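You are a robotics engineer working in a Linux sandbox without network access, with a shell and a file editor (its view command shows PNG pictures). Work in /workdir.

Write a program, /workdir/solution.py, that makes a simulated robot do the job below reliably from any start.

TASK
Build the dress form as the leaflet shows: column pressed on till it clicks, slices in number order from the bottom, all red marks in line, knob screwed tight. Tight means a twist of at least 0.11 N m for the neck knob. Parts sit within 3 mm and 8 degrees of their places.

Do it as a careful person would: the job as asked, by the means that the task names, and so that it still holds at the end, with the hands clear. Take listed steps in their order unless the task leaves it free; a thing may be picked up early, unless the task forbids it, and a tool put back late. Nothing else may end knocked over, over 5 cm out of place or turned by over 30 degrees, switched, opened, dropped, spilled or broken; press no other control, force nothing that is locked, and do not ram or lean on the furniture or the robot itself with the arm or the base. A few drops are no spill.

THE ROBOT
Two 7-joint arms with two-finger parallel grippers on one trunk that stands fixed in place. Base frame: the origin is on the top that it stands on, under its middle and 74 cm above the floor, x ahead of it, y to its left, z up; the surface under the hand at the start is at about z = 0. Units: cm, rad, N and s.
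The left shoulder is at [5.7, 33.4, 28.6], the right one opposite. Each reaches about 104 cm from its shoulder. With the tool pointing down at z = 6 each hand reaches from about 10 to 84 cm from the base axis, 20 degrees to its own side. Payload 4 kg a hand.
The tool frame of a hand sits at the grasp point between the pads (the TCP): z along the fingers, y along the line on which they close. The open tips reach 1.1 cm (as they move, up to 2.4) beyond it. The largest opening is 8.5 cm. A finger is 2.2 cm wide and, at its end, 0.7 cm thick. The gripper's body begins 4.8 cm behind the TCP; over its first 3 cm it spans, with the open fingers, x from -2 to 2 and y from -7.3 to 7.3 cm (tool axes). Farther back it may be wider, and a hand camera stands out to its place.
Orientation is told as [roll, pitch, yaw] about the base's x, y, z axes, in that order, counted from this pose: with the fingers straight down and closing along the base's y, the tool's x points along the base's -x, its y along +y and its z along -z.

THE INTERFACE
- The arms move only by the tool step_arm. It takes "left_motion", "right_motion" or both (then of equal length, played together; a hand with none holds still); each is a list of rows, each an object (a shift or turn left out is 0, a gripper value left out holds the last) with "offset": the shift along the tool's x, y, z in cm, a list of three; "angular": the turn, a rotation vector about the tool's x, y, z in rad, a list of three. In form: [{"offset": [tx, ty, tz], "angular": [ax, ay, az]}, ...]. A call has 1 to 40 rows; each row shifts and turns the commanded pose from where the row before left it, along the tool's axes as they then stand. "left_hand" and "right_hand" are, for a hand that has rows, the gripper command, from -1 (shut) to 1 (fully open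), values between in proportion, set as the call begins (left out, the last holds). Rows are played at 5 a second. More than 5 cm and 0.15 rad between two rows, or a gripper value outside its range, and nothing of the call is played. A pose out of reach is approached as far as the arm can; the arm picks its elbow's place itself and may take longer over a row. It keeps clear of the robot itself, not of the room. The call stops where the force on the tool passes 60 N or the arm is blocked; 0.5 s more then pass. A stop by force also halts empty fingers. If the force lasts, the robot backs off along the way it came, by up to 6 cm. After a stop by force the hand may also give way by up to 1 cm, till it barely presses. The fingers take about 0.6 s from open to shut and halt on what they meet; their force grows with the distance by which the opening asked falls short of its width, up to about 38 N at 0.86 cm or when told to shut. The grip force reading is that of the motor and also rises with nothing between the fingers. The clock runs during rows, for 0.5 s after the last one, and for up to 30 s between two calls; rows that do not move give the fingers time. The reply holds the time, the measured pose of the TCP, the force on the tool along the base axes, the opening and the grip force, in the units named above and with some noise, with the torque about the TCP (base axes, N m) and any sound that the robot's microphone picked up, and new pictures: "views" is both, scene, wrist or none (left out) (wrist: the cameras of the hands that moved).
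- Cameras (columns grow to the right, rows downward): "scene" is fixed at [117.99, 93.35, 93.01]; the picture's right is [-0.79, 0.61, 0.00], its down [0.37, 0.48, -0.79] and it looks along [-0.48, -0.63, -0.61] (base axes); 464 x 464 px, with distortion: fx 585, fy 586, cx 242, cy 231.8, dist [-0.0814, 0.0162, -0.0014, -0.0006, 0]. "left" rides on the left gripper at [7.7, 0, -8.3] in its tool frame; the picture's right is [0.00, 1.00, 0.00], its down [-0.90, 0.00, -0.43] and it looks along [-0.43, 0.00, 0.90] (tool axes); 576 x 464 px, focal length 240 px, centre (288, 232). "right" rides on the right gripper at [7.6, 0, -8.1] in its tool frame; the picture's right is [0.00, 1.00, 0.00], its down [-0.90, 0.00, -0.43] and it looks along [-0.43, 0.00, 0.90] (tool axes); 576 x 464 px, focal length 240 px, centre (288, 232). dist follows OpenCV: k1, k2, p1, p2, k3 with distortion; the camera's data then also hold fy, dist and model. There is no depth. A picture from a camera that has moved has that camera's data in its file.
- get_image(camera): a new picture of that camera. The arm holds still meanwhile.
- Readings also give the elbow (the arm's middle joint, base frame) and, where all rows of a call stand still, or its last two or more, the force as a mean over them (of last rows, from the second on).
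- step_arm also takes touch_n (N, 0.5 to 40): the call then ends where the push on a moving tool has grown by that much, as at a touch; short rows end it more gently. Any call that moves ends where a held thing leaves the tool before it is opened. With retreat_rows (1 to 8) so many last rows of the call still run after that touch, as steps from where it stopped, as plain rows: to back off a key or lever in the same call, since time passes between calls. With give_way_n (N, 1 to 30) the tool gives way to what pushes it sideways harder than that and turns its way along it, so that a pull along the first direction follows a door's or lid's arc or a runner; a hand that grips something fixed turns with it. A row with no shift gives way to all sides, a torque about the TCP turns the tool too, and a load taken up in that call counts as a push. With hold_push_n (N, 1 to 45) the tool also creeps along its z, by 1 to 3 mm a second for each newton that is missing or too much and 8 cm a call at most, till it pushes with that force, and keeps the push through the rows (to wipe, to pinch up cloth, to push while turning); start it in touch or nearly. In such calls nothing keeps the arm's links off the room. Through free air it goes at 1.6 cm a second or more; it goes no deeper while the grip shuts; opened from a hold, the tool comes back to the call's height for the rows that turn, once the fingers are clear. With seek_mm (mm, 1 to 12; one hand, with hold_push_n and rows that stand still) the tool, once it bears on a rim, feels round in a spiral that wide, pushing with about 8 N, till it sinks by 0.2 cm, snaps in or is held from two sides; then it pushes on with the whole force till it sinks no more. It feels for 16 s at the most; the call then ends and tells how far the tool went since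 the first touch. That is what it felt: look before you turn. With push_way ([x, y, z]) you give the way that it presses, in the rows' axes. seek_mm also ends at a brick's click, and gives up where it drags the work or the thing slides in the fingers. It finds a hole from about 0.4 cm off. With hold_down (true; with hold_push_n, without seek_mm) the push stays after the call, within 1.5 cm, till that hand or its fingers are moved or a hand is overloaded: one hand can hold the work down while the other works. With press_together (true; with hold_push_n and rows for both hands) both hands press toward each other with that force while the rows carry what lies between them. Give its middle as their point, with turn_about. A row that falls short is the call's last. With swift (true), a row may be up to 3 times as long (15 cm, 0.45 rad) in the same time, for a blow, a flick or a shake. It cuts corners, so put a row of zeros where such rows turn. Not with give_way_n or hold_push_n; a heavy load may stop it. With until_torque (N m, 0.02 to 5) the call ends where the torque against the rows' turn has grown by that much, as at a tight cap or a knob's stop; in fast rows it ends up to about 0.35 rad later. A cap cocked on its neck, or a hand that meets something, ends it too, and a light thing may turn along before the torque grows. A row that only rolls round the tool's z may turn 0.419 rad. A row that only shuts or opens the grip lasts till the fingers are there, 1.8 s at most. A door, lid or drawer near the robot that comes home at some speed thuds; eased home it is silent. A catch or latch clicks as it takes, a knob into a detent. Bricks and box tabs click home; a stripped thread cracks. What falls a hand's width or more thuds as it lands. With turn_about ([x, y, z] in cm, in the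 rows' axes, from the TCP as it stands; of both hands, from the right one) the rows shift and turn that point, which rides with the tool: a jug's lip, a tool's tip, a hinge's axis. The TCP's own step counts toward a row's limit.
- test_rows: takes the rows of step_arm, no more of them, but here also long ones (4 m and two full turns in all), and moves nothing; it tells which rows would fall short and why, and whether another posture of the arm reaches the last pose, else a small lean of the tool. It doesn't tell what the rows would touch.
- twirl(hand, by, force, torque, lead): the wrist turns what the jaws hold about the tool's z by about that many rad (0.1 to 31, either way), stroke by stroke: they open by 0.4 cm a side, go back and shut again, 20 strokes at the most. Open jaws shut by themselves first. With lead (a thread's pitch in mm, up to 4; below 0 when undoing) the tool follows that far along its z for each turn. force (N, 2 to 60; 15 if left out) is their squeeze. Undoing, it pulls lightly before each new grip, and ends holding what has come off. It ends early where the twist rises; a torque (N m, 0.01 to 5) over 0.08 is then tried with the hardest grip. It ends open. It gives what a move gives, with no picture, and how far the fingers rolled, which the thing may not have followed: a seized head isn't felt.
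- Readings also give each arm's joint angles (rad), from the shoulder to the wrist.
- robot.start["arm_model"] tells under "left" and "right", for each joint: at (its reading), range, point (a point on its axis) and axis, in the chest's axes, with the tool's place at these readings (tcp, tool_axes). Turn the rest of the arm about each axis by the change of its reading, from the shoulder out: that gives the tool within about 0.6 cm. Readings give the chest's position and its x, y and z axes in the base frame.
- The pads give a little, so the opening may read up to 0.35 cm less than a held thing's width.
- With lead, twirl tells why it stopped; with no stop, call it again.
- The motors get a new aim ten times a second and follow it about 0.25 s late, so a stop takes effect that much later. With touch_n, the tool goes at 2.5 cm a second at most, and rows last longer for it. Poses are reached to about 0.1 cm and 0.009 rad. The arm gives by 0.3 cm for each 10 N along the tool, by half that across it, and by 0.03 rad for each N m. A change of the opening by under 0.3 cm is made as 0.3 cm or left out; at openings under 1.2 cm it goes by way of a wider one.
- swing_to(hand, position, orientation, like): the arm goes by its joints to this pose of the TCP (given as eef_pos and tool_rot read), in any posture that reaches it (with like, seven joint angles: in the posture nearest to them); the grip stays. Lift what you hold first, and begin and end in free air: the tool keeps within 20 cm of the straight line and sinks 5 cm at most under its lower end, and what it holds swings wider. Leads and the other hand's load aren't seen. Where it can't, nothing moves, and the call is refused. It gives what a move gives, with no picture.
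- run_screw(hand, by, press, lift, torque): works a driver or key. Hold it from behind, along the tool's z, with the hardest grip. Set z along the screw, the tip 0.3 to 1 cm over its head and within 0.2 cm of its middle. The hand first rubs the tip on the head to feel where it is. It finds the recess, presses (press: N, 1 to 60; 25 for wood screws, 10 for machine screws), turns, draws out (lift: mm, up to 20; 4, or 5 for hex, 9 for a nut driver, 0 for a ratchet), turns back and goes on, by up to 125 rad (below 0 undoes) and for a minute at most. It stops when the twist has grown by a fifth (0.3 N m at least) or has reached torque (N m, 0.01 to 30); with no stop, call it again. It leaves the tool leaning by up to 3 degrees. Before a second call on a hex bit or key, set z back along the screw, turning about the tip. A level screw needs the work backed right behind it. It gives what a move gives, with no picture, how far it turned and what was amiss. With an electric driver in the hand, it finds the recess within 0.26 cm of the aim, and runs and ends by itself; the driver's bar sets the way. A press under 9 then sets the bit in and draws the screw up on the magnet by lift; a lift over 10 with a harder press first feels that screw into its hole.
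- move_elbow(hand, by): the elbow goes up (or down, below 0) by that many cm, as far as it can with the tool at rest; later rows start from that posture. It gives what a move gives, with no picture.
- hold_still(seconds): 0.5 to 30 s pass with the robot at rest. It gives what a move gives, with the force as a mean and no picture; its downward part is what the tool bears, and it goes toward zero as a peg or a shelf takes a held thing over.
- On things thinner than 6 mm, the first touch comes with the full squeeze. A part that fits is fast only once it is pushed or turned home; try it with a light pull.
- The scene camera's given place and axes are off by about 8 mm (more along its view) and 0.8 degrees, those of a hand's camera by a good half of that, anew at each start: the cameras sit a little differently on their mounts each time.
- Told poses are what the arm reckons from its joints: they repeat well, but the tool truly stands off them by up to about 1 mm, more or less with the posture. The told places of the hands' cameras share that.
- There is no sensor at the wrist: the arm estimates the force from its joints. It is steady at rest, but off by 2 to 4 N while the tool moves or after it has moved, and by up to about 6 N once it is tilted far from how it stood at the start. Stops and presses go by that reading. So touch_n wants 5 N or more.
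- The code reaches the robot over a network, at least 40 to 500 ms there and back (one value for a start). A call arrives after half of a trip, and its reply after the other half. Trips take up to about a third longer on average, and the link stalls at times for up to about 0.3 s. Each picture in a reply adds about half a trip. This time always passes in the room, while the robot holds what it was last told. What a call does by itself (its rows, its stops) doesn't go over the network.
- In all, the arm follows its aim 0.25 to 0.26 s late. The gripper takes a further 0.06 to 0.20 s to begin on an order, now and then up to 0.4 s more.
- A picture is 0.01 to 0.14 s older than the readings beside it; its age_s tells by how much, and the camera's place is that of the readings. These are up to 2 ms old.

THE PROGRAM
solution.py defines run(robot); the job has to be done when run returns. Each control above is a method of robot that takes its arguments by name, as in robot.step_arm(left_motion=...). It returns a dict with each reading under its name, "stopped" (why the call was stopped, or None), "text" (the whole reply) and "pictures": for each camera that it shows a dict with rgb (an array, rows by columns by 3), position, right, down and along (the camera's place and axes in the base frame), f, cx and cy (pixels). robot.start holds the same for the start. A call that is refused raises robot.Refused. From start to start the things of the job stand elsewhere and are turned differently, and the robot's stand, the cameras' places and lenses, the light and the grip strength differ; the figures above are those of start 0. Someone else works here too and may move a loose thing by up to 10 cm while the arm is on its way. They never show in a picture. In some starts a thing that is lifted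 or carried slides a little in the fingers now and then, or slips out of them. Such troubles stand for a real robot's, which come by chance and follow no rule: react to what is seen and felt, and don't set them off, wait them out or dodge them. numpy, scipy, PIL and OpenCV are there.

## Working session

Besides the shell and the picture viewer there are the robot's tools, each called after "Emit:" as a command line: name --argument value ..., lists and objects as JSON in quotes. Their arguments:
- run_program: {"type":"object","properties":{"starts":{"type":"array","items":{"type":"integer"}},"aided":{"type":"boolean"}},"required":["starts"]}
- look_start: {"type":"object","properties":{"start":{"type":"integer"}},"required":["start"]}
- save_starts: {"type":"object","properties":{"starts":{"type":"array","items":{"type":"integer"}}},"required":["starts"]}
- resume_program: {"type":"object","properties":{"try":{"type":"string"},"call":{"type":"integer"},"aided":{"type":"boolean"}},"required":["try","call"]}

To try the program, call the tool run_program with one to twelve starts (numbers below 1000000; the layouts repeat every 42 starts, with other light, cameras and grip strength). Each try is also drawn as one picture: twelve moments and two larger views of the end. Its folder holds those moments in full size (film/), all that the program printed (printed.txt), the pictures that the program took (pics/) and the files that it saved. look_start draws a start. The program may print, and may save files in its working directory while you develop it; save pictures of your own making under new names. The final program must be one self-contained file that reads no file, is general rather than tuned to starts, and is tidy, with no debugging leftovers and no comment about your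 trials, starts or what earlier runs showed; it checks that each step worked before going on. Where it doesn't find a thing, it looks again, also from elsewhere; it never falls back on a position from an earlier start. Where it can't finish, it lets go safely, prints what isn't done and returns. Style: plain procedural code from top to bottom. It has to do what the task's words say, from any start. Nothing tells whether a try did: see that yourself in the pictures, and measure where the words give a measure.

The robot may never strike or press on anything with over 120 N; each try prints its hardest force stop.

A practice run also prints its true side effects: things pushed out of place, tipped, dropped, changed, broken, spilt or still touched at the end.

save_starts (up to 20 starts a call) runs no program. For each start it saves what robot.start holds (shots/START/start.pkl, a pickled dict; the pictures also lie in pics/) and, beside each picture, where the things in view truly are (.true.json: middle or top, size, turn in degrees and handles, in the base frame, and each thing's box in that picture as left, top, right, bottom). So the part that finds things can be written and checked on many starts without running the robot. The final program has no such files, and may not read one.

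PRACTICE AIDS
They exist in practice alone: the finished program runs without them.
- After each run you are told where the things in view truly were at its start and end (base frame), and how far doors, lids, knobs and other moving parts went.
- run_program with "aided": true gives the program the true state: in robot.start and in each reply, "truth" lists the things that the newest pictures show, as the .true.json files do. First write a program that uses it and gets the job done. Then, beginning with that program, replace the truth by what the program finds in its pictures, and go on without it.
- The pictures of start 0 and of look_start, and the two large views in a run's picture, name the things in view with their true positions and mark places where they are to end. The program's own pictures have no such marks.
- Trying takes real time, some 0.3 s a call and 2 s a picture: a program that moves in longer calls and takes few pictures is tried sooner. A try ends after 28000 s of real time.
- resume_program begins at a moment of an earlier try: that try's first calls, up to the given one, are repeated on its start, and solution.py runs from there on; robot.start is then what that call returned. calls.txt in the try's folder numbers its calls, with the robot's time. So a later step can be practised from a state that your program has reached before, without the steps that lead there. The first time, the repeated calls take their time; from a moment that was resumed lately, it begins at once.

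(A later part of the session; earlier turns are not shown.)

```bash
cd /workdir/dev; cat p2_arm.py
```

```text
# ---------------------------------------------------------------- the arms and the room around them

def set_up(robot):
    state.clear()
    state.update(robot=robot, reply=robot.start, arm={}, fixtures={}, heard="", failed=[],
                 bracing=None, braces={hand: None for hand in HANDS},
                 parts={name: {"pose": None, "score": 0.0, "built": False} for name in ORDER},
                 mount={hand: np.eye(4) for hand in HANDS}, load={hand: None for hand in HANDS},
                 opening={hand: FULL_OPENING for hand in HANDS},
                 aim={hand: None for hand in HANDS})
    state["views"] = []  #D
    chest = np.array(robot.start["chest position"])
    for hand in HANDS:
        model = robot.start["arm_model"][hand]
        axes = unit(np.array(model["axis"]))
        state["arm"][hand] = {
            "at": np.array(model["at"]), "range": np.array(model["range"]), "axes": axes,
            "cross": np.cross(np.eye(3)[None], axes[:, None]), "points": np.array(model["point"]) + chest,
            "tool": pose(np.array(model["tcp"]) + chest, np.array(model["tool_axes"]).T)}
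        base = state["arm"][hand]["points"][0]
        state["fixtures"][hand + " base"] = block(shift(base[0], base[1], 0), 4.8, 4.8, 0, 20, 4.8)
    state["fixtures"]["table"] = block(np.eye(4), 300, 300, -20, 0, 0)


def tool(hand):
    reply = state["reply"]
    axes = Rotation.from_euler("xyz", reply[hand + "_tool_rot"]).as_matrix() @ DOWNWARD
    return pose(reply[hand + "_eef_pos"], axes)


def joints(hand):
    return np.array(state["reply"][hand + "_joint angles"], float)


def width_of(hand):
    return state["reply"][hand + "_grip_width"]


def holds(hand):
    return state["load"][hand] is not None


def other(hand):
    return HANDS[hand == "left"]


def chain(hand, angles):
    """For each row of joint angles: the tool's pose and each joint's place and axis."""
    arm, count = state["arm"][hand], len(angles)
    axes, place = np.tile(np.eye(3), (count, 1, 1)), np.zeros((count, 3))
    points, spins = np.empty((count, 7, 3)), np.empty((count, 7, 3))
    for k in range(7):
        points[:, k], spins[:, k] = axes @ arm["points"][k] + place, axes @ arm["axes"][k]
        by, cross = (angles[:, k] - arm["at"][k])[:, None, None], arm["cross"][k]
        axes = axes @ (np.eye(3) + np.sin(by) * cross + (1 - np.cos(by)) * (cross @ cross))
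        place = points[:, k] - axes @ arm["points"][k]
    frames = np.tile(np.eye(4), (count, 1, 1))
    frames[:, :3, :3], frames[:, :3, 3] = axes, place
    return frames @ arm["tool"], points, spins


def follow(hand, angles, goals, steps):
    """Joint angles that bring the tool to the goals by the least change, and the misses in cm."""
    for step in range(steps + 1):
        frames, points, spins = chain(hand, angles)
        error = np.hstack([(goals[:, :3, 3] - frames[:, :3, 3]) / 40,
                           rotation_vector(goals[:, :3, :3] @ frames[:, :3, :3].transpose(0, 2, 1))])
        size = np.linalg.norm(error, axis=1, keepdims=True)
        if step == steps:
            return angles, 40 * size[:, 0]
        slope = np.concatenate([np.cross(spins, frames[:, None, :3, 3] - points) / 40, spins], axis=2)
        normal = slope.transpose(0, 2, 1) @ slope + 4e-4 * np.eye(6)
        pull = error * np.minimum(1, 0.5 / (size + 1e-9))
        angles = angles + (slope @ np.linalg.solve(normal, pull[..., None]))[..., 0]
        angles[:, 3] = np.clip(angles[:, 3], 0.15, 2.8)


def posture(hand, goals, swivel=None):
    """Joint angles for tool poses, with the elbow up or swivelled aside, and the misses in cm."""
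    angles = np.zeros((len(goals), 7))
    (stretched,), (points,), (spins,) = chain(hand, angles[:1])
    upper, fore, grasp = np.diff(np.r_[points[[1, 3, 5], 2], stretched[2, 3]])
    wrist = goals[:, :3, 3] - grasp * goals[:, :3, 2] - points[1]
    span = np.linalg.norm(wrist, axis=1)
    angles[:, 0] = np.arctan2(wrist[:, 1], wrist[:, 0]) * spins[0, 2]
    angles[:, 3] = np.arccos(np.clip((span ** 2 - upper ** 2 - fore ** 2) / (2 * upper * fore), -0.9, 0.98))
    angles[:, 1] = np.arccos(wrist[:, 2] / span) - np.arctan2(fore * np.sin(angles[:, 3]), upper + fore * np.cos(angles[:, 3]))
    frames, _, spins = chain(hand, angles)
    axes = np.stack([np.cross(spins[:, 5], spins[:, 4]), spins[:, 5], spins[:, 4]], axis=2)
    left = axes.transpose(0, 2, 1) @ goals[:, :3, :3] @ frames[:, :3, :3].transpose(0, 2, 1) @ axes
    angles[:, 4], angles[:, 6] = np.arctan2(left[:, 1, 2], left[:, 0, 2]), np.arctan2(left[:, 2, 1], -left[:, 2, 0])
    angles[:, 5] = np.arccos(np.clip(left[:, 2, 2], -1, 1))
    angles, miss = follow(hand, angles, goals, 3)
    for _ in range(0 if swivel is None else 6):
        angles[:, 2] += swivel / 6
        angles, miss = follow(hand, angles, goals, 2)
    return wrap(angles), miss


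def joint_room(hand, angles):
    """How far postures are from the joints' ends, a stretched elbow and a straight wrist."""
    low, high = state["arm"][hand]["range"].T.copy()
    low[3], low[5] = 0.25, 0.2
    return np.minimum(angles - low, high - angles).min(axis=1)


def block(frame, half_x, half_y, bottom, top, rounding):
    """An obstacle: an upright prism with rounded corners."""
    return (inverse(frame @ shift(z=(bottom + top) / 2)),
            np.array([half_x - rounding, half_y - rounding, (top - bottom) / 2]), rounding)


def block_distance(obstacle, points):
    back, half, rounding = obstacle
    beyond = np.abs(carry(back, points)) - half
    side = (np.hypot(np.maximum(beyond[..., 0], 0), np.maximum(beyond[..., 1], 0))
            + np.minimum(np.maximum(beyond[..., 0], beyond[..., 1]), 0) - rounding)
    return (np.hypot(np.maximum(side, 0), np.maximum(beyond[..., 2], 0))
            + np.minimum(np.maximum(side, beyond[..., 2]), 0))


def tip_reach(opening):
    """How far the fingertips stand beyond the TCP at this opening."""
    return min(2.42, 5.72 * math.sqrt(1 - ((opening / 2 - 0.5) / 5.72) ** 2) - 3.22)


def hand_spheres(opening):
    """Spheres (x, y, z, radius in the tool frame) round the fingers, the gripper and its camera."""
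    tip, half = tip_reach(opening), opening / 2
    spheres = [(0, 0, -8, 3.0), (7.9, 0, -9.9, 2.6), (5, 0, -11.5, 1.5), (-4.3, 0, -10.3, 2.8)]
    spheres += [(0, 0, z, 4.7) for z in (-13, -17, -21, -25, -29)]
    spheres += [(5.5, y, -15.4, 2.9) for y in (-3, 0, 3)]
    for side in (-1, 1):
        spheres += [(0, side * 2.2, -8.3, 2.6), (0, side * 5.6, -8.2, 2.2)]
        spheres += [(0, side * (half + out), tip - 5.4, 1.9) for out in (0.2, 1.8)]
        for x in (-1.05, 0, 1.05):
            spheres += [(x, side * (half + out), tip - 0.03, 0.03) for out in (0, 0.7)]
            spheres += [(x * 0.7, side * (half + 0.7), tip - back, 0.7) for back in (1.2, 2.2, 3.2)]
    return np.array(spheres)


def arm_spheres(hand, angles, spheres, tools=None):
    """Middles and radii of spheres round the whole arm: first the links, then those on the tool."""
    frames, points, _ = chain(hand, angles)
    frames = frames if tools is None else tools
    share = np.linspace(0, 1, 6)[None, :, None]
    links = [points[:, a, None] * (1 - share) + points[:, b, None] * share for a, b in ((1, 3), (3, 5))]
    on_tool = spheres[:, :3] @ frames[:, :3, :3].transpose(0, 2, 1) + frames[:, None, :3, 3]
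    return np.concatenate(links + [on_tool], axis=1), np.r_[np.full(12, 5.5), spheres[:, 3]]


def obstacles(skip=()):
    found = [value for name, value in state["fixtures"].items() if name not in skip]
    for name, part in state["parts"].items():
        if name not in skip and part["pose"] is not None:
            found += [block(part["pose"], *size) for size in SHAPES[name]["blocks"]]
    return found


def clearance(hand, angles, spheres, skip=(), other_angles=None, tools=None):
    """The least distance in cm between the arm and anything else, for each posture."""
    middles, radii = arm_spheres(hand, angles, spheres, tools)
    least = np.full(len(angles), 9.0)
    for obstacle in obstacles(skip):
        near = block_distance(obstacle, middles[:, 12:].mean(axis=1)) < 32
        if near.any():
            gaps = block_distance(obstacle, middles[near, 6:]) - radii[6:]
            least[near] = np.minimum(least[near], gaps.min(axis=1))
    least = np.minimum(least, (block_distance(state["fixtures"]["leaflet"], middles[:, 2:12]) - 5.5).min(axis=1))
    shoulder = np.linalg.norm(middles[:, 12:] - middles[:, :1], axis=2) - radii[12:] - 7
    if other_angles is None:
        other_angles = joints(other(hand))
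    theirs, their_radii = arm_spheres(other(hand), other_angles[None], hand_spheres(3.5))
    big, their_big = (radii > 1.8) | bool(state["bracing"]), their_radii > 1.8
    between = (np.linalg.norm(middles[:, big, None] - theirs[0, their_big], axis=3)
               - radii[big, None] - their_radii[their_big] - 1.0)
    return np.minimum(least, np.minimum(shoulder.min(axis=1), between.min(axis=(1, 2))))


# ---------------------------------------------------------------- moving

def blend(start, end, share):
    """The pose that lies this share of the straight way from start to end."""
    by = rotation_vector(start[:3, :3].T @ end[:3, :3]) * share
    return pose(start[:3, 3] + (end[:3, 3] - start[:3, 3]) * share, start[:3, :3] @ turn(*by)[:3, :3])


def rows_through(start, frames, stride, twist):
    rows = []
    for frame in frames:
        distance, angle = apart(start, frame)
        count = max(1, math.ceil(max(distance / stride, angle / twist)))
        stages = [blend(start, frame, k / count) for k in range(count + 1)]
        for before, after in zip(stages, stages[1:]):
            step = inverse(before) @ after
            rows.append({"offset": step[:3, 3].round(6).tolist(),
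                         "angular": rotation_vector(step[:3, :3]).round(7).tolist()})
        start = frame
    return rows


def still(count):
    return [{"offset": [0.0, 0.0, 0.0]} for _ in range(count)]


def aim(hand):
    """The pose that the hand was last told, or its measured pose where that isn't known."""
    told, now = state["aim"][hand], tool(hand)
    if told is None:
        return now
    distance, angle = apart(told, now)
    return told if distance < 0.25 and angle < 0.02 else now


def take_reply(hand, reply):
    """Notes the readings, the sounds and a part that has left the fingers. Tells whether the move ran to its end."""
    state["reply"] = reply
    state["heard"] += reply["text"].partition("heard:")[2]
    if "heard:" in reply["text"]: trace("   heard", reply["text"].partition("heard:")[2].splitlines()[0])  #D
    if holds(hand) and reply[hand + "_grip_width"] < 0.3:
        name, in_hand = state["load"][hand]
        frame, seat = tool(hand) @ in_hand, seat_of(name)
        trace("   LOST", name, show(frame), said())  #D
        height = seat[2, 3] + 0.4 if np.linalg.norm((frame - seat)[:2, 3]) < 2.5 else MAT_TOP
        state["parts"][name].update(pose=raised(frame, height - frame[2, 3]), score=0.0)
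        state["load"][hand] = None
        return False
    return not reply["stopped"]


def move(hand, frames, opening=None, stride=4.9, twist=0.148, rest=0, **options):
    """Moves the tool straight through these poses. Tells whether it went all the way."""
    rows = rows_through(aim(hand), frames, stride, twist) + still(rest)
    if opening is not None:
        state["opening"][hand] = opening
        options[hand + "_hand"] = float(np.clip(2 * opening / FULL_OPENING - 1, -1, 1))
    goal, state["aim"][hand] = frames[-1] if frames else aim(hand), None
    for first in range(0, len(rows), 40):
        if not take_reply(hand, state["robot"].step_arm(**{hand + "_motion": rows[first:first + 40]}, **options)):
            if "touch_n" not in options and "until_torque" not in options: trace("   stopped", said()[:300])  #D
            return False
    if "hold_push_n" not in options:
        state["aim"][hand] = goal
    return True


def yaw_and_lean(frame):
    lean = lean_to(-frame[:3, 2])
    return heading(turn(*-lean) @ frame @ pose(axes=DOWNWARD)), lean


def arcs(start, goal):
    """Ways up, over and down from start to goal at several heights, with either way of turning."""
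    (yaw, lean), (end_yaw, end_lean) = yaw_and_lean(start), yaw_and_lean(goal)
    here, there = start[:3, 3], goal[:3, 3]
    short = wrap(end_yaw - yaw)
    aside = unit(np.cross(UP, there - here))
    low, ways = max(here[2], there[2]), []
    share = np.r_[np.zeros(5), np.linspace(0, 1, 25), np.ones(5)]
    leans = Rotation.from_rotvec(lean + np.outer(share, end_lean - lean)).as_matrix()
    for by in (short, short - math.copysign(2 * math.pi, short)):
        axes = leans @ Rotation.from_rotvec(np.outer(yaw + by * share, UP)).as_matrix() @ DOWNWARD
        for heights in [(here[2], there[2])] + [(max(low, z),) * 2 for z in (low, low + 5, low + 11, 33, 38)]:
            for bow in (0, -12, 12, -24, 24):
                first, last = np.r_[here[:2], heights[0]], np.r_[there[:2], heights[1]]
                over = np.linspace(first, last, 25) + bow * np.outer(np.sin(np.linspace(0, math.pi, 25)), aside)
                places = np.vstack([np.linspace(here, first, 6)[:-1], over, np.linspace(last, there, 6)[1:]])
                frames = np.tile(np.eye(4), (len(places), 1, 1))
                frames[:, :3, :3], frames[:, :3, 3] = axes, places
                length = np.linalg.norm(np.diff(places, axis=0), axis=1).sum()
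                ways.append((length + 20 * abs(by), frames))
    return np.array([frames for _, frames in sorted(ways, key=lambda way: way[0])])


def play(hand, angles, ways):
    """The joint angles along each way as the arm would follow it, and whether it can."""
    now, good, track = np.tile(angles, (len(ways), 1)), np.ones(len(ways), bool), []
    for k in range(ways.shape[1]):
        before = now
        now, miss = follow(hand, now, ways[:, k], 2)
        good &= (miss < 0.7) & (np.abs(now - before).max(axis=1) < 0.6)
        good &= joint_room(hand, now) > min(0.03, joint_room(hand, angles[None])[0] - 0.02)
        track.append(now)
    return np.stack(track, axis=1), good


def carried_spheres(hand, opening=None):
    """Spheres round the hand and what it holds."""
    if not holds(hand):
        return hand_spheres(state["opening"][hand] if opening is None else opening)
    name, in_hand = state["load"][hand]
    skin = carry(in_hand, SHAPES[name]["skin"])
    return np.vstack([hand_spheres(width_of(hand)), np.c_[skin, np.zeros(len(skin))]])


def route(hand, goal, opening=None):
    """A clear way to the goal, or None."""
    ways, spheres = arcs(tool(hand), goal), carried_spheres(hand, opening)
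    tracks, good = play(hand, joints(hand), ways)
    good &= joint_room(hand, tracks[:, -1]) > 0.04
    narrow = None
    for way, track in zip(ways[good], tracks[good]):
        gaps = clearance(hand, track, spheres, tools=way)
        from_start = np.linalg.norm(track - track[0], axis=1)
        to_end = np.linalg.norm(track - track[-1], axis=1)
        needed = np.minimum(1.5, np.minimum(gaps[0] + 3 * from_start, gaps[-1] + 3 * to_end) - 0.3)
        if gaps[-1] > 0 and (gaps >= needed).all():
            return way
        if narrow is None and gaps[-1] > 0 and (gaps >= np.minimum(needed, min(0.7, gaps[0] - 0.1))).all():
            narrow = way
    return narrow


def thinned(way):
    """The fewest poses of a way that still describe it within a few millimetres."""
    kept, first = [], 0
    for last in range(2, len(way)):
        sizes = [apart(way[first], way[k]) for k in range(first + 1, last + 1)]
        spans = [distance + 20 * angle for distance, angle in sizes]
        misses = [apart(blend(way[first], way[last], span / (spans[-1] + 1e-9)), way[first + 1 + k])
                  for k, span in enumerate(spans)]
        if sizes[-1][1] > 1.5 or any(distance > 0.3 or angle > 0.02 for distance, angle in misses):
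            first = last - 1
            kept.append(way[first])
    return kept + [way[-1]]


def swing(hand, goal, swivel=None):
    """Takes the arm by its joints to the goal, where that way is well clear. Tells whether it did."""
    angles, miss = posture(hand, goal[None], swivel)
    gaps = clearance(hand, np.linspace(joints(hand), angles[0], 40), carried_spheres(hand))
    if miss[0] > 0.15 or joint_room(hand, angles)[0] < 0.05 or gaps.min() < np.clip(min(gaps[0], gaps[-1]) - 0.3, 1, 3):
        return False
    orientation = Rotation.from_matrix(goal[:3, :3] @ DOWNWARD).as_euler("xyz")
    try:
        reply = state["robot"].swing_to(hand=hand, position=goal[:3, 3].tolist(),
                                        orientation=orientation.tolist(), like=angles[0].tolist())
    except state["robot"].Refused as refusal:  #D
        trace("swing refused", refusal)  #D
        return False  #D
    except state["robot"].Refused:
        return False
    state["aim"][hand] = None
    return take_reply(hand, reply)


def glide(hand, goal, opening=None, rest=0):
    """Brings the tool to the goal along a clear way. Tells whether it got there."""
    way = route(hand, goal, opening)
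    if way is None or not move(hand, thinned(way), opening, rest=rest):
        return False
    distance, angle = apart(tool(hand), goal)
    if not (distance < 1.0 and angle < 0.05): trace("glide missed", hand, distance, angle, joints(hand), said()[:300])  #D
    return distance < 1.0 and angle < 0.05


def travel(hand, goal, opening=None, rest=0):
    """Like glide, but where that fails it rises, swings over the goal and comes down there."""
    loaded = holds(hand)
    if glide(hand, goal, opening, rest):
        return True
    trace("no glide", hand, joints(hand), goal[:3, 3].round(1))  #D
    for height in (22, 34):
        if holds(hand) == loaded and tool(hand)[2, 3] < height:
            glide(hand, raised(tool(hand), height - tool(hand)[2, 3]))
        if holds(hand) == loaded and swing(hand, raised(goal, max(0, height - goal[2, 3]))):
            return glide(hand, goal, opening, rest)
    return False


def raise_elbow(hand):
    """Brings an elbow that has drifted aside back up."""
    if abs(joints(hand)[2]) > 0.7 and not swing(hand, tool(hand)):
        try:
            take_reply(hand, state["robot"].move_elbow(hand=hand, by=15))
        except state["robot"].Refused:
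            pass


def parking(hand):
    side = 1 if hand == "left" else -1
    return [tool_at((47, side * 54, 34), side * yaw) for yaw in (2.4, 1.6, 3.2, 0.8, 4.0, 0.0, 4.8)]


def parked_joints(hand):
    return posture(hand, np.array(parking(hand)[:1]))[0][0]


def is_parked(hand):
    return apart(tool(hand), parking(hand)[0])[0] < 3


def park(hand):
    """Takes a hand out of the other one's way."""
    if not is_parked(hand):
        spots = sorted(parking(hand), key=lambda spot: apart(spot, tool(hand))[1])
        if not any(glide(hand, spot) for spot in spots[:3]):
            travel(hand, parking(hand)[0])
        raise_elbow(hand)


def take_turn(hand):
    """Clears the stage for this hand."""
    park(other(hand))
    raise_elbow(hand)


def effort(hand, goals):
    """A small cost for the turn to each goal and for a change of hands."""
    angles = np.linalg.norm(rotation_vector(tool(hand)[:3, :3].T @ goals[:, :3, :3]), axis=1)
    return 0.08 * angles + 0.6 * is_parked(hand)


def ease(hand, goals, spheres, skip=(), least=0.0):
    """A cost for each tool pose: low where the arm reaches it freely, infinite where it doesn't."""
    angles, miss = posture(hand, goals)
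    room = joint_room(hand, angles)
    cost = np.full(len(goals), np.inf)
    good = (miss < 0.15) & (room > 0.06)
    if good.any():
        theirs = joints(other(hand)) if state["bracing"] else parked_joints(other(hand))
        gaps = clearance(hand, angles[good], spheres, skip, theirs, goals[good])
        cost[good] = np.where(gaps > least, 4 * np.maximum(0, 0.35 - room[good]) + 2 * np.maximum(0, 0.3 - gaps), np.inf)
    return cost


def trace(*a):  #D
    print("%6.1f" % state["reply"]["t"], *[np.round(x, 2) if isinstance(x, (float, np.ndarray)) else x for x in a], flush=True)  #D


def show(frame):  #D
    return "[%.2f %.2f %.2f yaw %.1f tilt %.1f]" % (*frame[:3, 3], math.degrees(heading(frame)), math.degrees(tilt(frame)))  #D


def said():  #D
    return " / ".join(line for line in state["reply"]["text"].splitlines() if not line.startswith(("left_", "right_", "chest", "t:", "left joints", "right joints")))  #D
```

```bash
cd /workdir/dev; cat p3_see.py p4_find.py
```

```text
# ---------------------------------------------------------------- pictures and fitting shapes to them

CAMERA_PLACE = (7.68, 0.0, -8.3)
TRIALS = np.random.default_rng(1).normal(size=(1500, 6))


def make_view(picture, hand=None):
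    """A picture with its camera's told pose, its colours as lightness and two hues, and the hand in it."""
    rgb = cv2.GaussianBlur(picture["rgb"].astype(np.float32), (0, 0), 0.6)
    red, green, blue = rgb.transpose(2, 0, 1)
    hues = [cv2.GaussianBlur(hue, (0, 0), 0.7) for hue in (1.5 * (red - green), green - blue)]
    axes = Rotation.from_matrix(np.c_[picture["right"], picture["down"], picture["along"]]).as_matrix()
    view = {"picture": picture, "hand": hand, "told": pose(picture["position"], axes), "rgb": rgb,
            "colour": np.dstack([rgb.mean(axis=2)] + hues), "free": np.ones(rgb.shape[:2], np.uint8),
            "glow": cv2.GaussianBlur(rgb.mean(axis=2), (0, 0), 3) + 15}
    if hand:
        view["tool"], view["opening"] = tool(hand), width_of(hand)
        view["free"] = free_of_hand(view)
    return view


def camera(view):
    return view["told"] @ state["mount"][view["hand"]] if view["hand"] else view["told"]


def to_pixels(view, seen):
    """Pixels of points given in the camera's frame."""
    picture, depth = view["picture"], np.maximum(seen[..., 2], 0.5)
    x, y = seen[..., 0] / depth, seen[..., 1] / depth
    if "dist" in picture:
        k1, k2, p1, p2, k3 = picture["dist"]
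        r2 = np.minimum(x * x + y * y, 2.5)
        gain = 1 + r2 * (k1 + r2 * (k2 + r2 * k3))
        x, y = x * gain + 2 * p1 * x * y + p2 * (r2 + 2 * x * x), y * gain + p1 * (r2 + 2 * y * y) + 2 * p2 * x * y
    return np.stack([picture["f"] * x + picture["cx"] - 0.5,
                     picture.get("fy", picture["f"]) * y + picture["cy"] - 0.5], axis=-1)


def project(view, points):
    return to_pixels(view, carry(inverse(camera(view)), points))


def sample(image, pixels, border=cv2.BORDER_REPLICATE):
    grid = pixels.reshape(len(pixels), -1, 2).astype(np.float32)
    values = cv2.remap(image, grid, None, cv2.INTER_LINEAR, borderMode=border)
    return values.reshape(pixels.shape[:-1] + image.shape[2:])


def is_free(view, pixels):
    return sample(view["free"], pixels, cv2.BORDER_CONSTANT) > 0


def free_of_hand(view):
    """A mask of the pixels in which the camera's own gripper doesn't show."""
    tip, half = tip_reach(view["opening"]), view["opening"] / 2
    boxes = [((-2.2, 2.2), (-8, 8), (-8.0, -5.3))]
    for side in (-1, 1):
        boxes += [((-1.2, 1.2), (side * (half + 0.05), side * (half + 1.5)), (tip - 4, tip + 0.1)),
                  ((-2.0, 2.0), (side * (half - 0.2), side * (half + 3.3)), (tip - 6.5, tip - 3.7))]
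    free = np.zeros(view["rgb"].shape[:2], np.uint8)
    free[3:-3, 3:-3] = 1
    for box in boxes:
        corners = np.array(np.meshgrid(*box)).reshape(3, -1).T
        pixels = project(view, carry(view["tool"], corners)).astype(np.int32)
        cv2.fillConvexPoly(free, cv2.convexHull(pixels), 0)
    return free


def visible_edges(view, name, frame):
    """The shape's outline and creases as this camera sees them: points, normals in the picture, weights."""
    edges = SHAPES[name]["edges"]
    sight = unit(carry(inverse(frame), camera(view)[:3, 3]) - edges[:, :3])
    first, second = np.sum(edges[:, 6:9] * sight, axis=1), np.sum(edges[:, 9:12] * sight, axis=1)
    crease = np.sum(edges[:, 6:9] * edges[:, 9:12], axis=1) < 0.6
    chosen = (first * second < 0) | (crease & (first > 0) & (second > 0))
    edges, sight = edges[chosen], sight[chosen]
    rays = edges[:, None, :3] + sight[:, None] * np.array([0.15, 0.35, 0.6, 1, 1.5, 2.2, 3])[:, None]
    hidden = np.zeros(len(edges), bool)
    for size in SHAPES[name].get("cores", ()):
        hidden |= (block_distance(block(np.eye(4), *size), rays) < 0).any(axis=1)
    pixels = project(view, carry(frame, edges[:, :3]))
    along = project(view, carry(frame, edges[:, :3] + 0.02 * edges[:, 3:6])) - pixels
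    shown = ~hidden & is_free(view, pixels)
    return edges[shown, :3], unit(along[shown])[:, ::-1] * (1, -1), edges[shown, 12]


def edge_profiles(view, pixels, normals, reach):
    """The change of colour at half-pixel steps along each normal, and the brightness there."""
    steps = np.arange(-math.ceil(2 * reach) - 1, math.ceil(2 * reach) + 2) / 2
    line = pixels[:, None] + steps[:, None] * normals[:, None]
    aside = normals[:, None, ::-1] * (1, -1)
    colours = sum(sample(view["colour"], line + by * aside) for by in (-1, 0, 1)) / 3
    change = np.linalg.norm(colours[:, 2:] - colours[:, :-2], axis=2)
    return steps[1:-1], change, sample(view["glow"], line[:, 1:-1])


def nudged(frame, by):
    return frame @ pose(by[:3], Rotation.from_rotvec(by[3:]).as_matrix())


def slopes(view, frame, points, normals):
    """How the edges move along their normals with the part's pose and with the camera's."""
    back = inverse(camera(view)) @ frame
    seen = carry(back, points)
    pixels = to_pixels(view, seen)
    push = np.stack([np.sum((to_pixels(view, seen + 0.01 * axis) - pixels) * normals, axis=1)
                     for axis in np.eye(3)], axis=1) / 0.01
    local = push @ back[:3, :3]
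    return pixels, np.c_[local, np.cross(points, local)], -np.c_[push, np.cross(seen, push)]


def nearest_edges(view, pixels, normals, reach):
    """The offset of the likeliest edge along each normal, and how clear it is."""
    steps, change, glow = edge_profiles(view, pixels, normals, reach + 0.5)
    before, middle, after = change[:, :-2], change[:, 1:-1], change[:, 2:]
    strength = np.where((middle >= before) & (middle > after), middle / glow[:, 1:-1], 0)
    worth = strength / (strength + 0.08)
    best = np.argmax(worth * np.exp(-(steps[1:-1] / reach) ** 2), axis=1)
    each = np.arange(len(best))
    low, peak, high = before[each, best], middle[each, best], after[each, best]
    offsets = steps[1:-1][best] + 0.25 * np.clip((high - low) / (2 * peak - low - high + 1e-9), -1, 1)
    return offsets, np.clip((strength[each, best] - 0.015) / 0.04, 0, 1)


def pixels_per_cm(view, frame):
    return view["picture"]["f"] / max(3.0, carry(inverse(camera(view)), frame[:3, 3])[2])


def scatter(name, frame, sizes, axes=np.eye(3)):
    """How a pose may be off, as a matrix: by these shifts along the axes and turns about the part's middle."""
    local = frame[:3, :3].T @ axes
    spread = linalg.block_diag(local, local) * sizes
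    spread[:3] += np.cross((0, 0, SHAPES[name]["height"] / 2), spread[3:].T).T
    return spread


def rough_fit(name, frame, views, spread):
    """The best of many poses scattered about this one."""
    trials = np.r_[np.zeros((1, 6)), TRIALS @ spread.T]
    score = np.zeros(len(trials))
    for view in views:
        points, normals, weights = visible_edges(view, name, frame)
        if len(points) < 10:
            continue
        pixels, slope, _ = slopes(view, frame, points, normals)
        moves = trials @ slope.T
        steps, change, glow = edge_profiles(view, pixels, normals, min(30, 2.5 * moves.std() + 2))
        worth = ndimage.gaussian_filter1d(change / (change + 0.1 * glow), 1 + moves.std() / 3, axis=1)
        index = np.clip(np.rint((moves - steps[0]) * 2), 0, len(steps) - 1).astype(int)
        score += worth[np.arange(len(points)), index] @ np.sqrt(weights) / np.sqrt(weights).sum()
    return nudged(frame, trials[np.argmax(score * (1 - 0.01 * np.r_[0, np.sum(TRIALS ** 2, axis=1)]))])


def adjust(items, views, reaches, mounts=False):
    """Fits the poses of items (name, pose, spread) to the edges in the views, if asked the cameras' mounts too."""
    frames = [frame for _, frame, _ in items]
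    first_mount, first_view = 6 * len(items), 6 * len(items) + 12
    cameras = np.r_[np.tile(np.repeat([0.5, 0.012] if mounts else [1e-6, 1e-6], 3), 2),
                    np.full(3 * len(views), 0.04 if len(views) > 1 else 1e-6)]
    prior = linalg.block_diag(*[np.linalg.inv(spread @ spread.T) for _, _, spread in items], np.diag(cameras ** -2.0))
    total = np.zeros(len(prior))
    for reach in reaches:
        groups = []
        for v, view in enumerate(views):
            sway = total[first_view + 3 * v:first_view + 3 * v + 3]
            swayed = dict(view, told=view["told"] @ shift(*sway))
            for k, (name, _, _) in enumerate(items):
                points, normals, weights = visible_edges(swayed, name, frames[k])
                if len(points) < 10:
                    continue
                pixels, by_part, by_camera = slopes(swayed, frames[k], points, normals)
                window = max(1.5, reach * pixels_per_cm(view, frames[k]))
                offsets, clear = nearest_edges(view, pixels, normals, window)
                columns = np.r_[6 * k + np.arange(6), first_mount + 6 * HANDS.index(view["hand"]) + np.arange(6),
                                first_view + 3 * v + np.arange(3)]
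                groups.append((columns, np.c_[by_part, by_camera, by_camera[:, :3]], offsets, weights * clear, window))
        step = np.zeros(len(prior))
        for narrowing in (1.0, 0.6, 0.35):
            normal, pull = prior.copy(), -prior @ total
            for columns, slope, offsets, weights, window in groups:
                misses = (offsets - slope @ step[columns]) / max(0.5, window * narrowing)
                weighted = slope.T * (weights / (1 + misses ** 2) ** 2)
                normal[np.ix_(columns, columns)] += weighted @ slope
                pull[columns] += weighted @ offsets
            step = np.linalg.solve(normal, pull)
        total += step
        frames = [nudged(frame, step[6 * k:6 * k + 6]) for k, frame in enumerate(frames)]
        if mounts:
            for h, hand in enumerate(HANDS):
                state["mount"][hand] = nudged(state["mount"][hand], step[first_mount + 6 * h:][:6])
    return frames


def agreement(name, frame, views):
    """The share of the shape's visible edges that the pictures show where they should be."""
    met, expected = 0.0, 1e-9
    for view in views:
        points, normals, weights = visible_edges(view, name, frame)
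        if len(points) >= 10:
            offsets, clear = nearest_edges(view, project(view, carry(frame, points)), normals, 2.0)
            met += np.sum(weights * clear * np.exp(-(offsets / 0.9) ** 2))
            expected += weights.sum()
    return met / expected


def fit(name, frame, views, sizes, axes=np.eye(3)):
    """The pose near this one at which the shape suits the views best."""
    spread = scatter(name, frame, sizes, axes)
    frame = rough_fit(name, frame, views, spread)
    if max(sizes[:3]) > 0.25:
        frame = rough_fit(name, frame, views, spread / 3)
    return adjust([(name, frame, spread)], views, (0.2, 0.12, 0.08, 0.05))[0]


# ---------------------------------------------------------------- taking pictures

def photograph(source):
    picture = state["robot"].get_image(camera=source)["pictures"][source]
    view = make_view(picture, source if source in HANDS else None)
    state["views"].append({k: view[k] for k in ("picture", "hand", "tool", "opening") if k in view})  #D
    return view


def viewpoints(target, distance, leans):
    """Tool poses whose camera has the target at this distance, clear of the fingers; their leans and yaws."""
    frames, angles = [], []
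    for lean in leans:
        for side in np.arange(8 if lean else 1) * math.pi / 4:
            for yaw in np.arange(12) * math.pi / 6:
                sight = shift(*target) @ turn(lean * math.cos(side), lean * math.sin(side)) @ tool_at((0, 0, 0), yaw)
                frames.append(sight @ shift(z=-distance) @ turn(y=0.14) @ inverse(shift(*CAMERA_PLACE)))
                angles.append((lean, yaw))
    return np.array(frames), np.array(angles)


def behind_stack(frames, target):
    """For each tool pose, whether the stack stands between its camera and the target."""
    if not state["parts"]["column"]["built"] or target[2] > 4:
        return np.zeros(len(frames), bool)
    top = state["parts"][last_built()]["pose"][:3, 3]
    sight = np.linspace(target, (frames @ shift(*CAMERA_PLACE))[:, :3, 3], 15)
    return ((np.linalg.norm(sight[..., :2] - top[:2], axis=2) < 6) & (sight[..., 2] < top[2] + 2)).any(axis=0)


def look_at(target, distance, hands=HANDS, yaw=None, period=2 * math.pi, leans=(0, 0.2, 0.4, 0.6, 0.8)):
    """A view of the target from the hand that gets there best, or None."""
    frames, angles = viewpoints(target, distance, leans)
    options = []
    for hand in hands:
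        if not holds(hand):
            cost = ease(hand, frames, hand_spheres(FULL_OPENING) + (0, 0, 0, 1.0)) + 3 * angles[:, 0]
            cost += effort(hand, frames) + 3 * behind_stack(frames, target)
            if yaw is not None:
                cost += 1.5 * np.abs((angles[:, 1] - yaw + period / 2) % period - period / 2)
            options += [(cost[k], hand, k) for k in np.argsort(cost)[:8] if np.isfinite(cost[k])]
    for _, hand, k in sorted(options)[:6]:
        take_turn(hand)
        if travel(hand, frames[k], FULL_OPENING, rest=2):
            return photograph(hand)
    return None


# ---------------------------------------------------------------- finding the mat

def plan_grid(frame, half_x, half_y, step, height):
    x, y = np.meshgrid(np.arange(-half_x, half_x + step / 2, step), np.arange(-half_y, half_y + step / 2, step),
                       indexing="ij")
    return carry(frame, np.dstack([x, y, np.full_like(x, height)]))


def greenness(rgb):
    red, green, blue = np.moveaxis(np.log(rgb + 8), -1, 0)
    return np.clip(np.minimum(green - red, green - blue + 0.25), -0.1, 0.3)


def find_mat(views, about, span, yaws, step):
    """The pose of the mat, x pointing away from the robot, and how much greener it is than its surroundings."""
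    best, belt = (-1, None), 3
    greens = [greenness(view["rgb"]) for view in views]
    inner, outer = ([int(round(2 * (half + more) / step)) | 1 for half in MAT_HALF] for more in (0, belt))
    for yaw in yaws:
        frame = about @ turn(z=yaw)
        grid = plan_grid(frame, MAT_HALF[0] + span + belt, MAT_HALF[1] + span + belt, step, MAT_TOP)
        green, seen = np.zeros(grid.shape[:2], np.float32), np.full(grid.shape[:2], 1e-3, np.float32)
        for view, values in zip(views, greens):
            pixels = project(view, grid)
            free = is_free(view, pixels)
            green, seen = green + free * sample(values, pixels), seen + free
        inside, whole = (ndimage.uniform_filter(green / seen, size, mode="constant") for size in (inner, outer))
        score = (inside - whole) / (1 - np.prod(inner) / np.prod(outer))
        k = np.unravel_index(np.argmax(score), score.shape)
        if score[k] > best[0]:
            best = (score[k], level((*grid[k][:2], 0), heading(frame)))
    score, mat = best
    return mat if mat[:2, 0] @ mat[:2, 3] > 0 else mat @ turn(z=math.pi), score


def note_mat(mat, top):
    state["mat"] = mat
    state["fixtures"]["mat"] = block(mat, *MAT_HALF, 0, top, 0)
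    state["fixtures"]["leaflet"] = block(mat @ shift(-19, -6, 0) @ turn(y=-0.42) @ shift(-10), 10, 25, 0, 32, 0)
```

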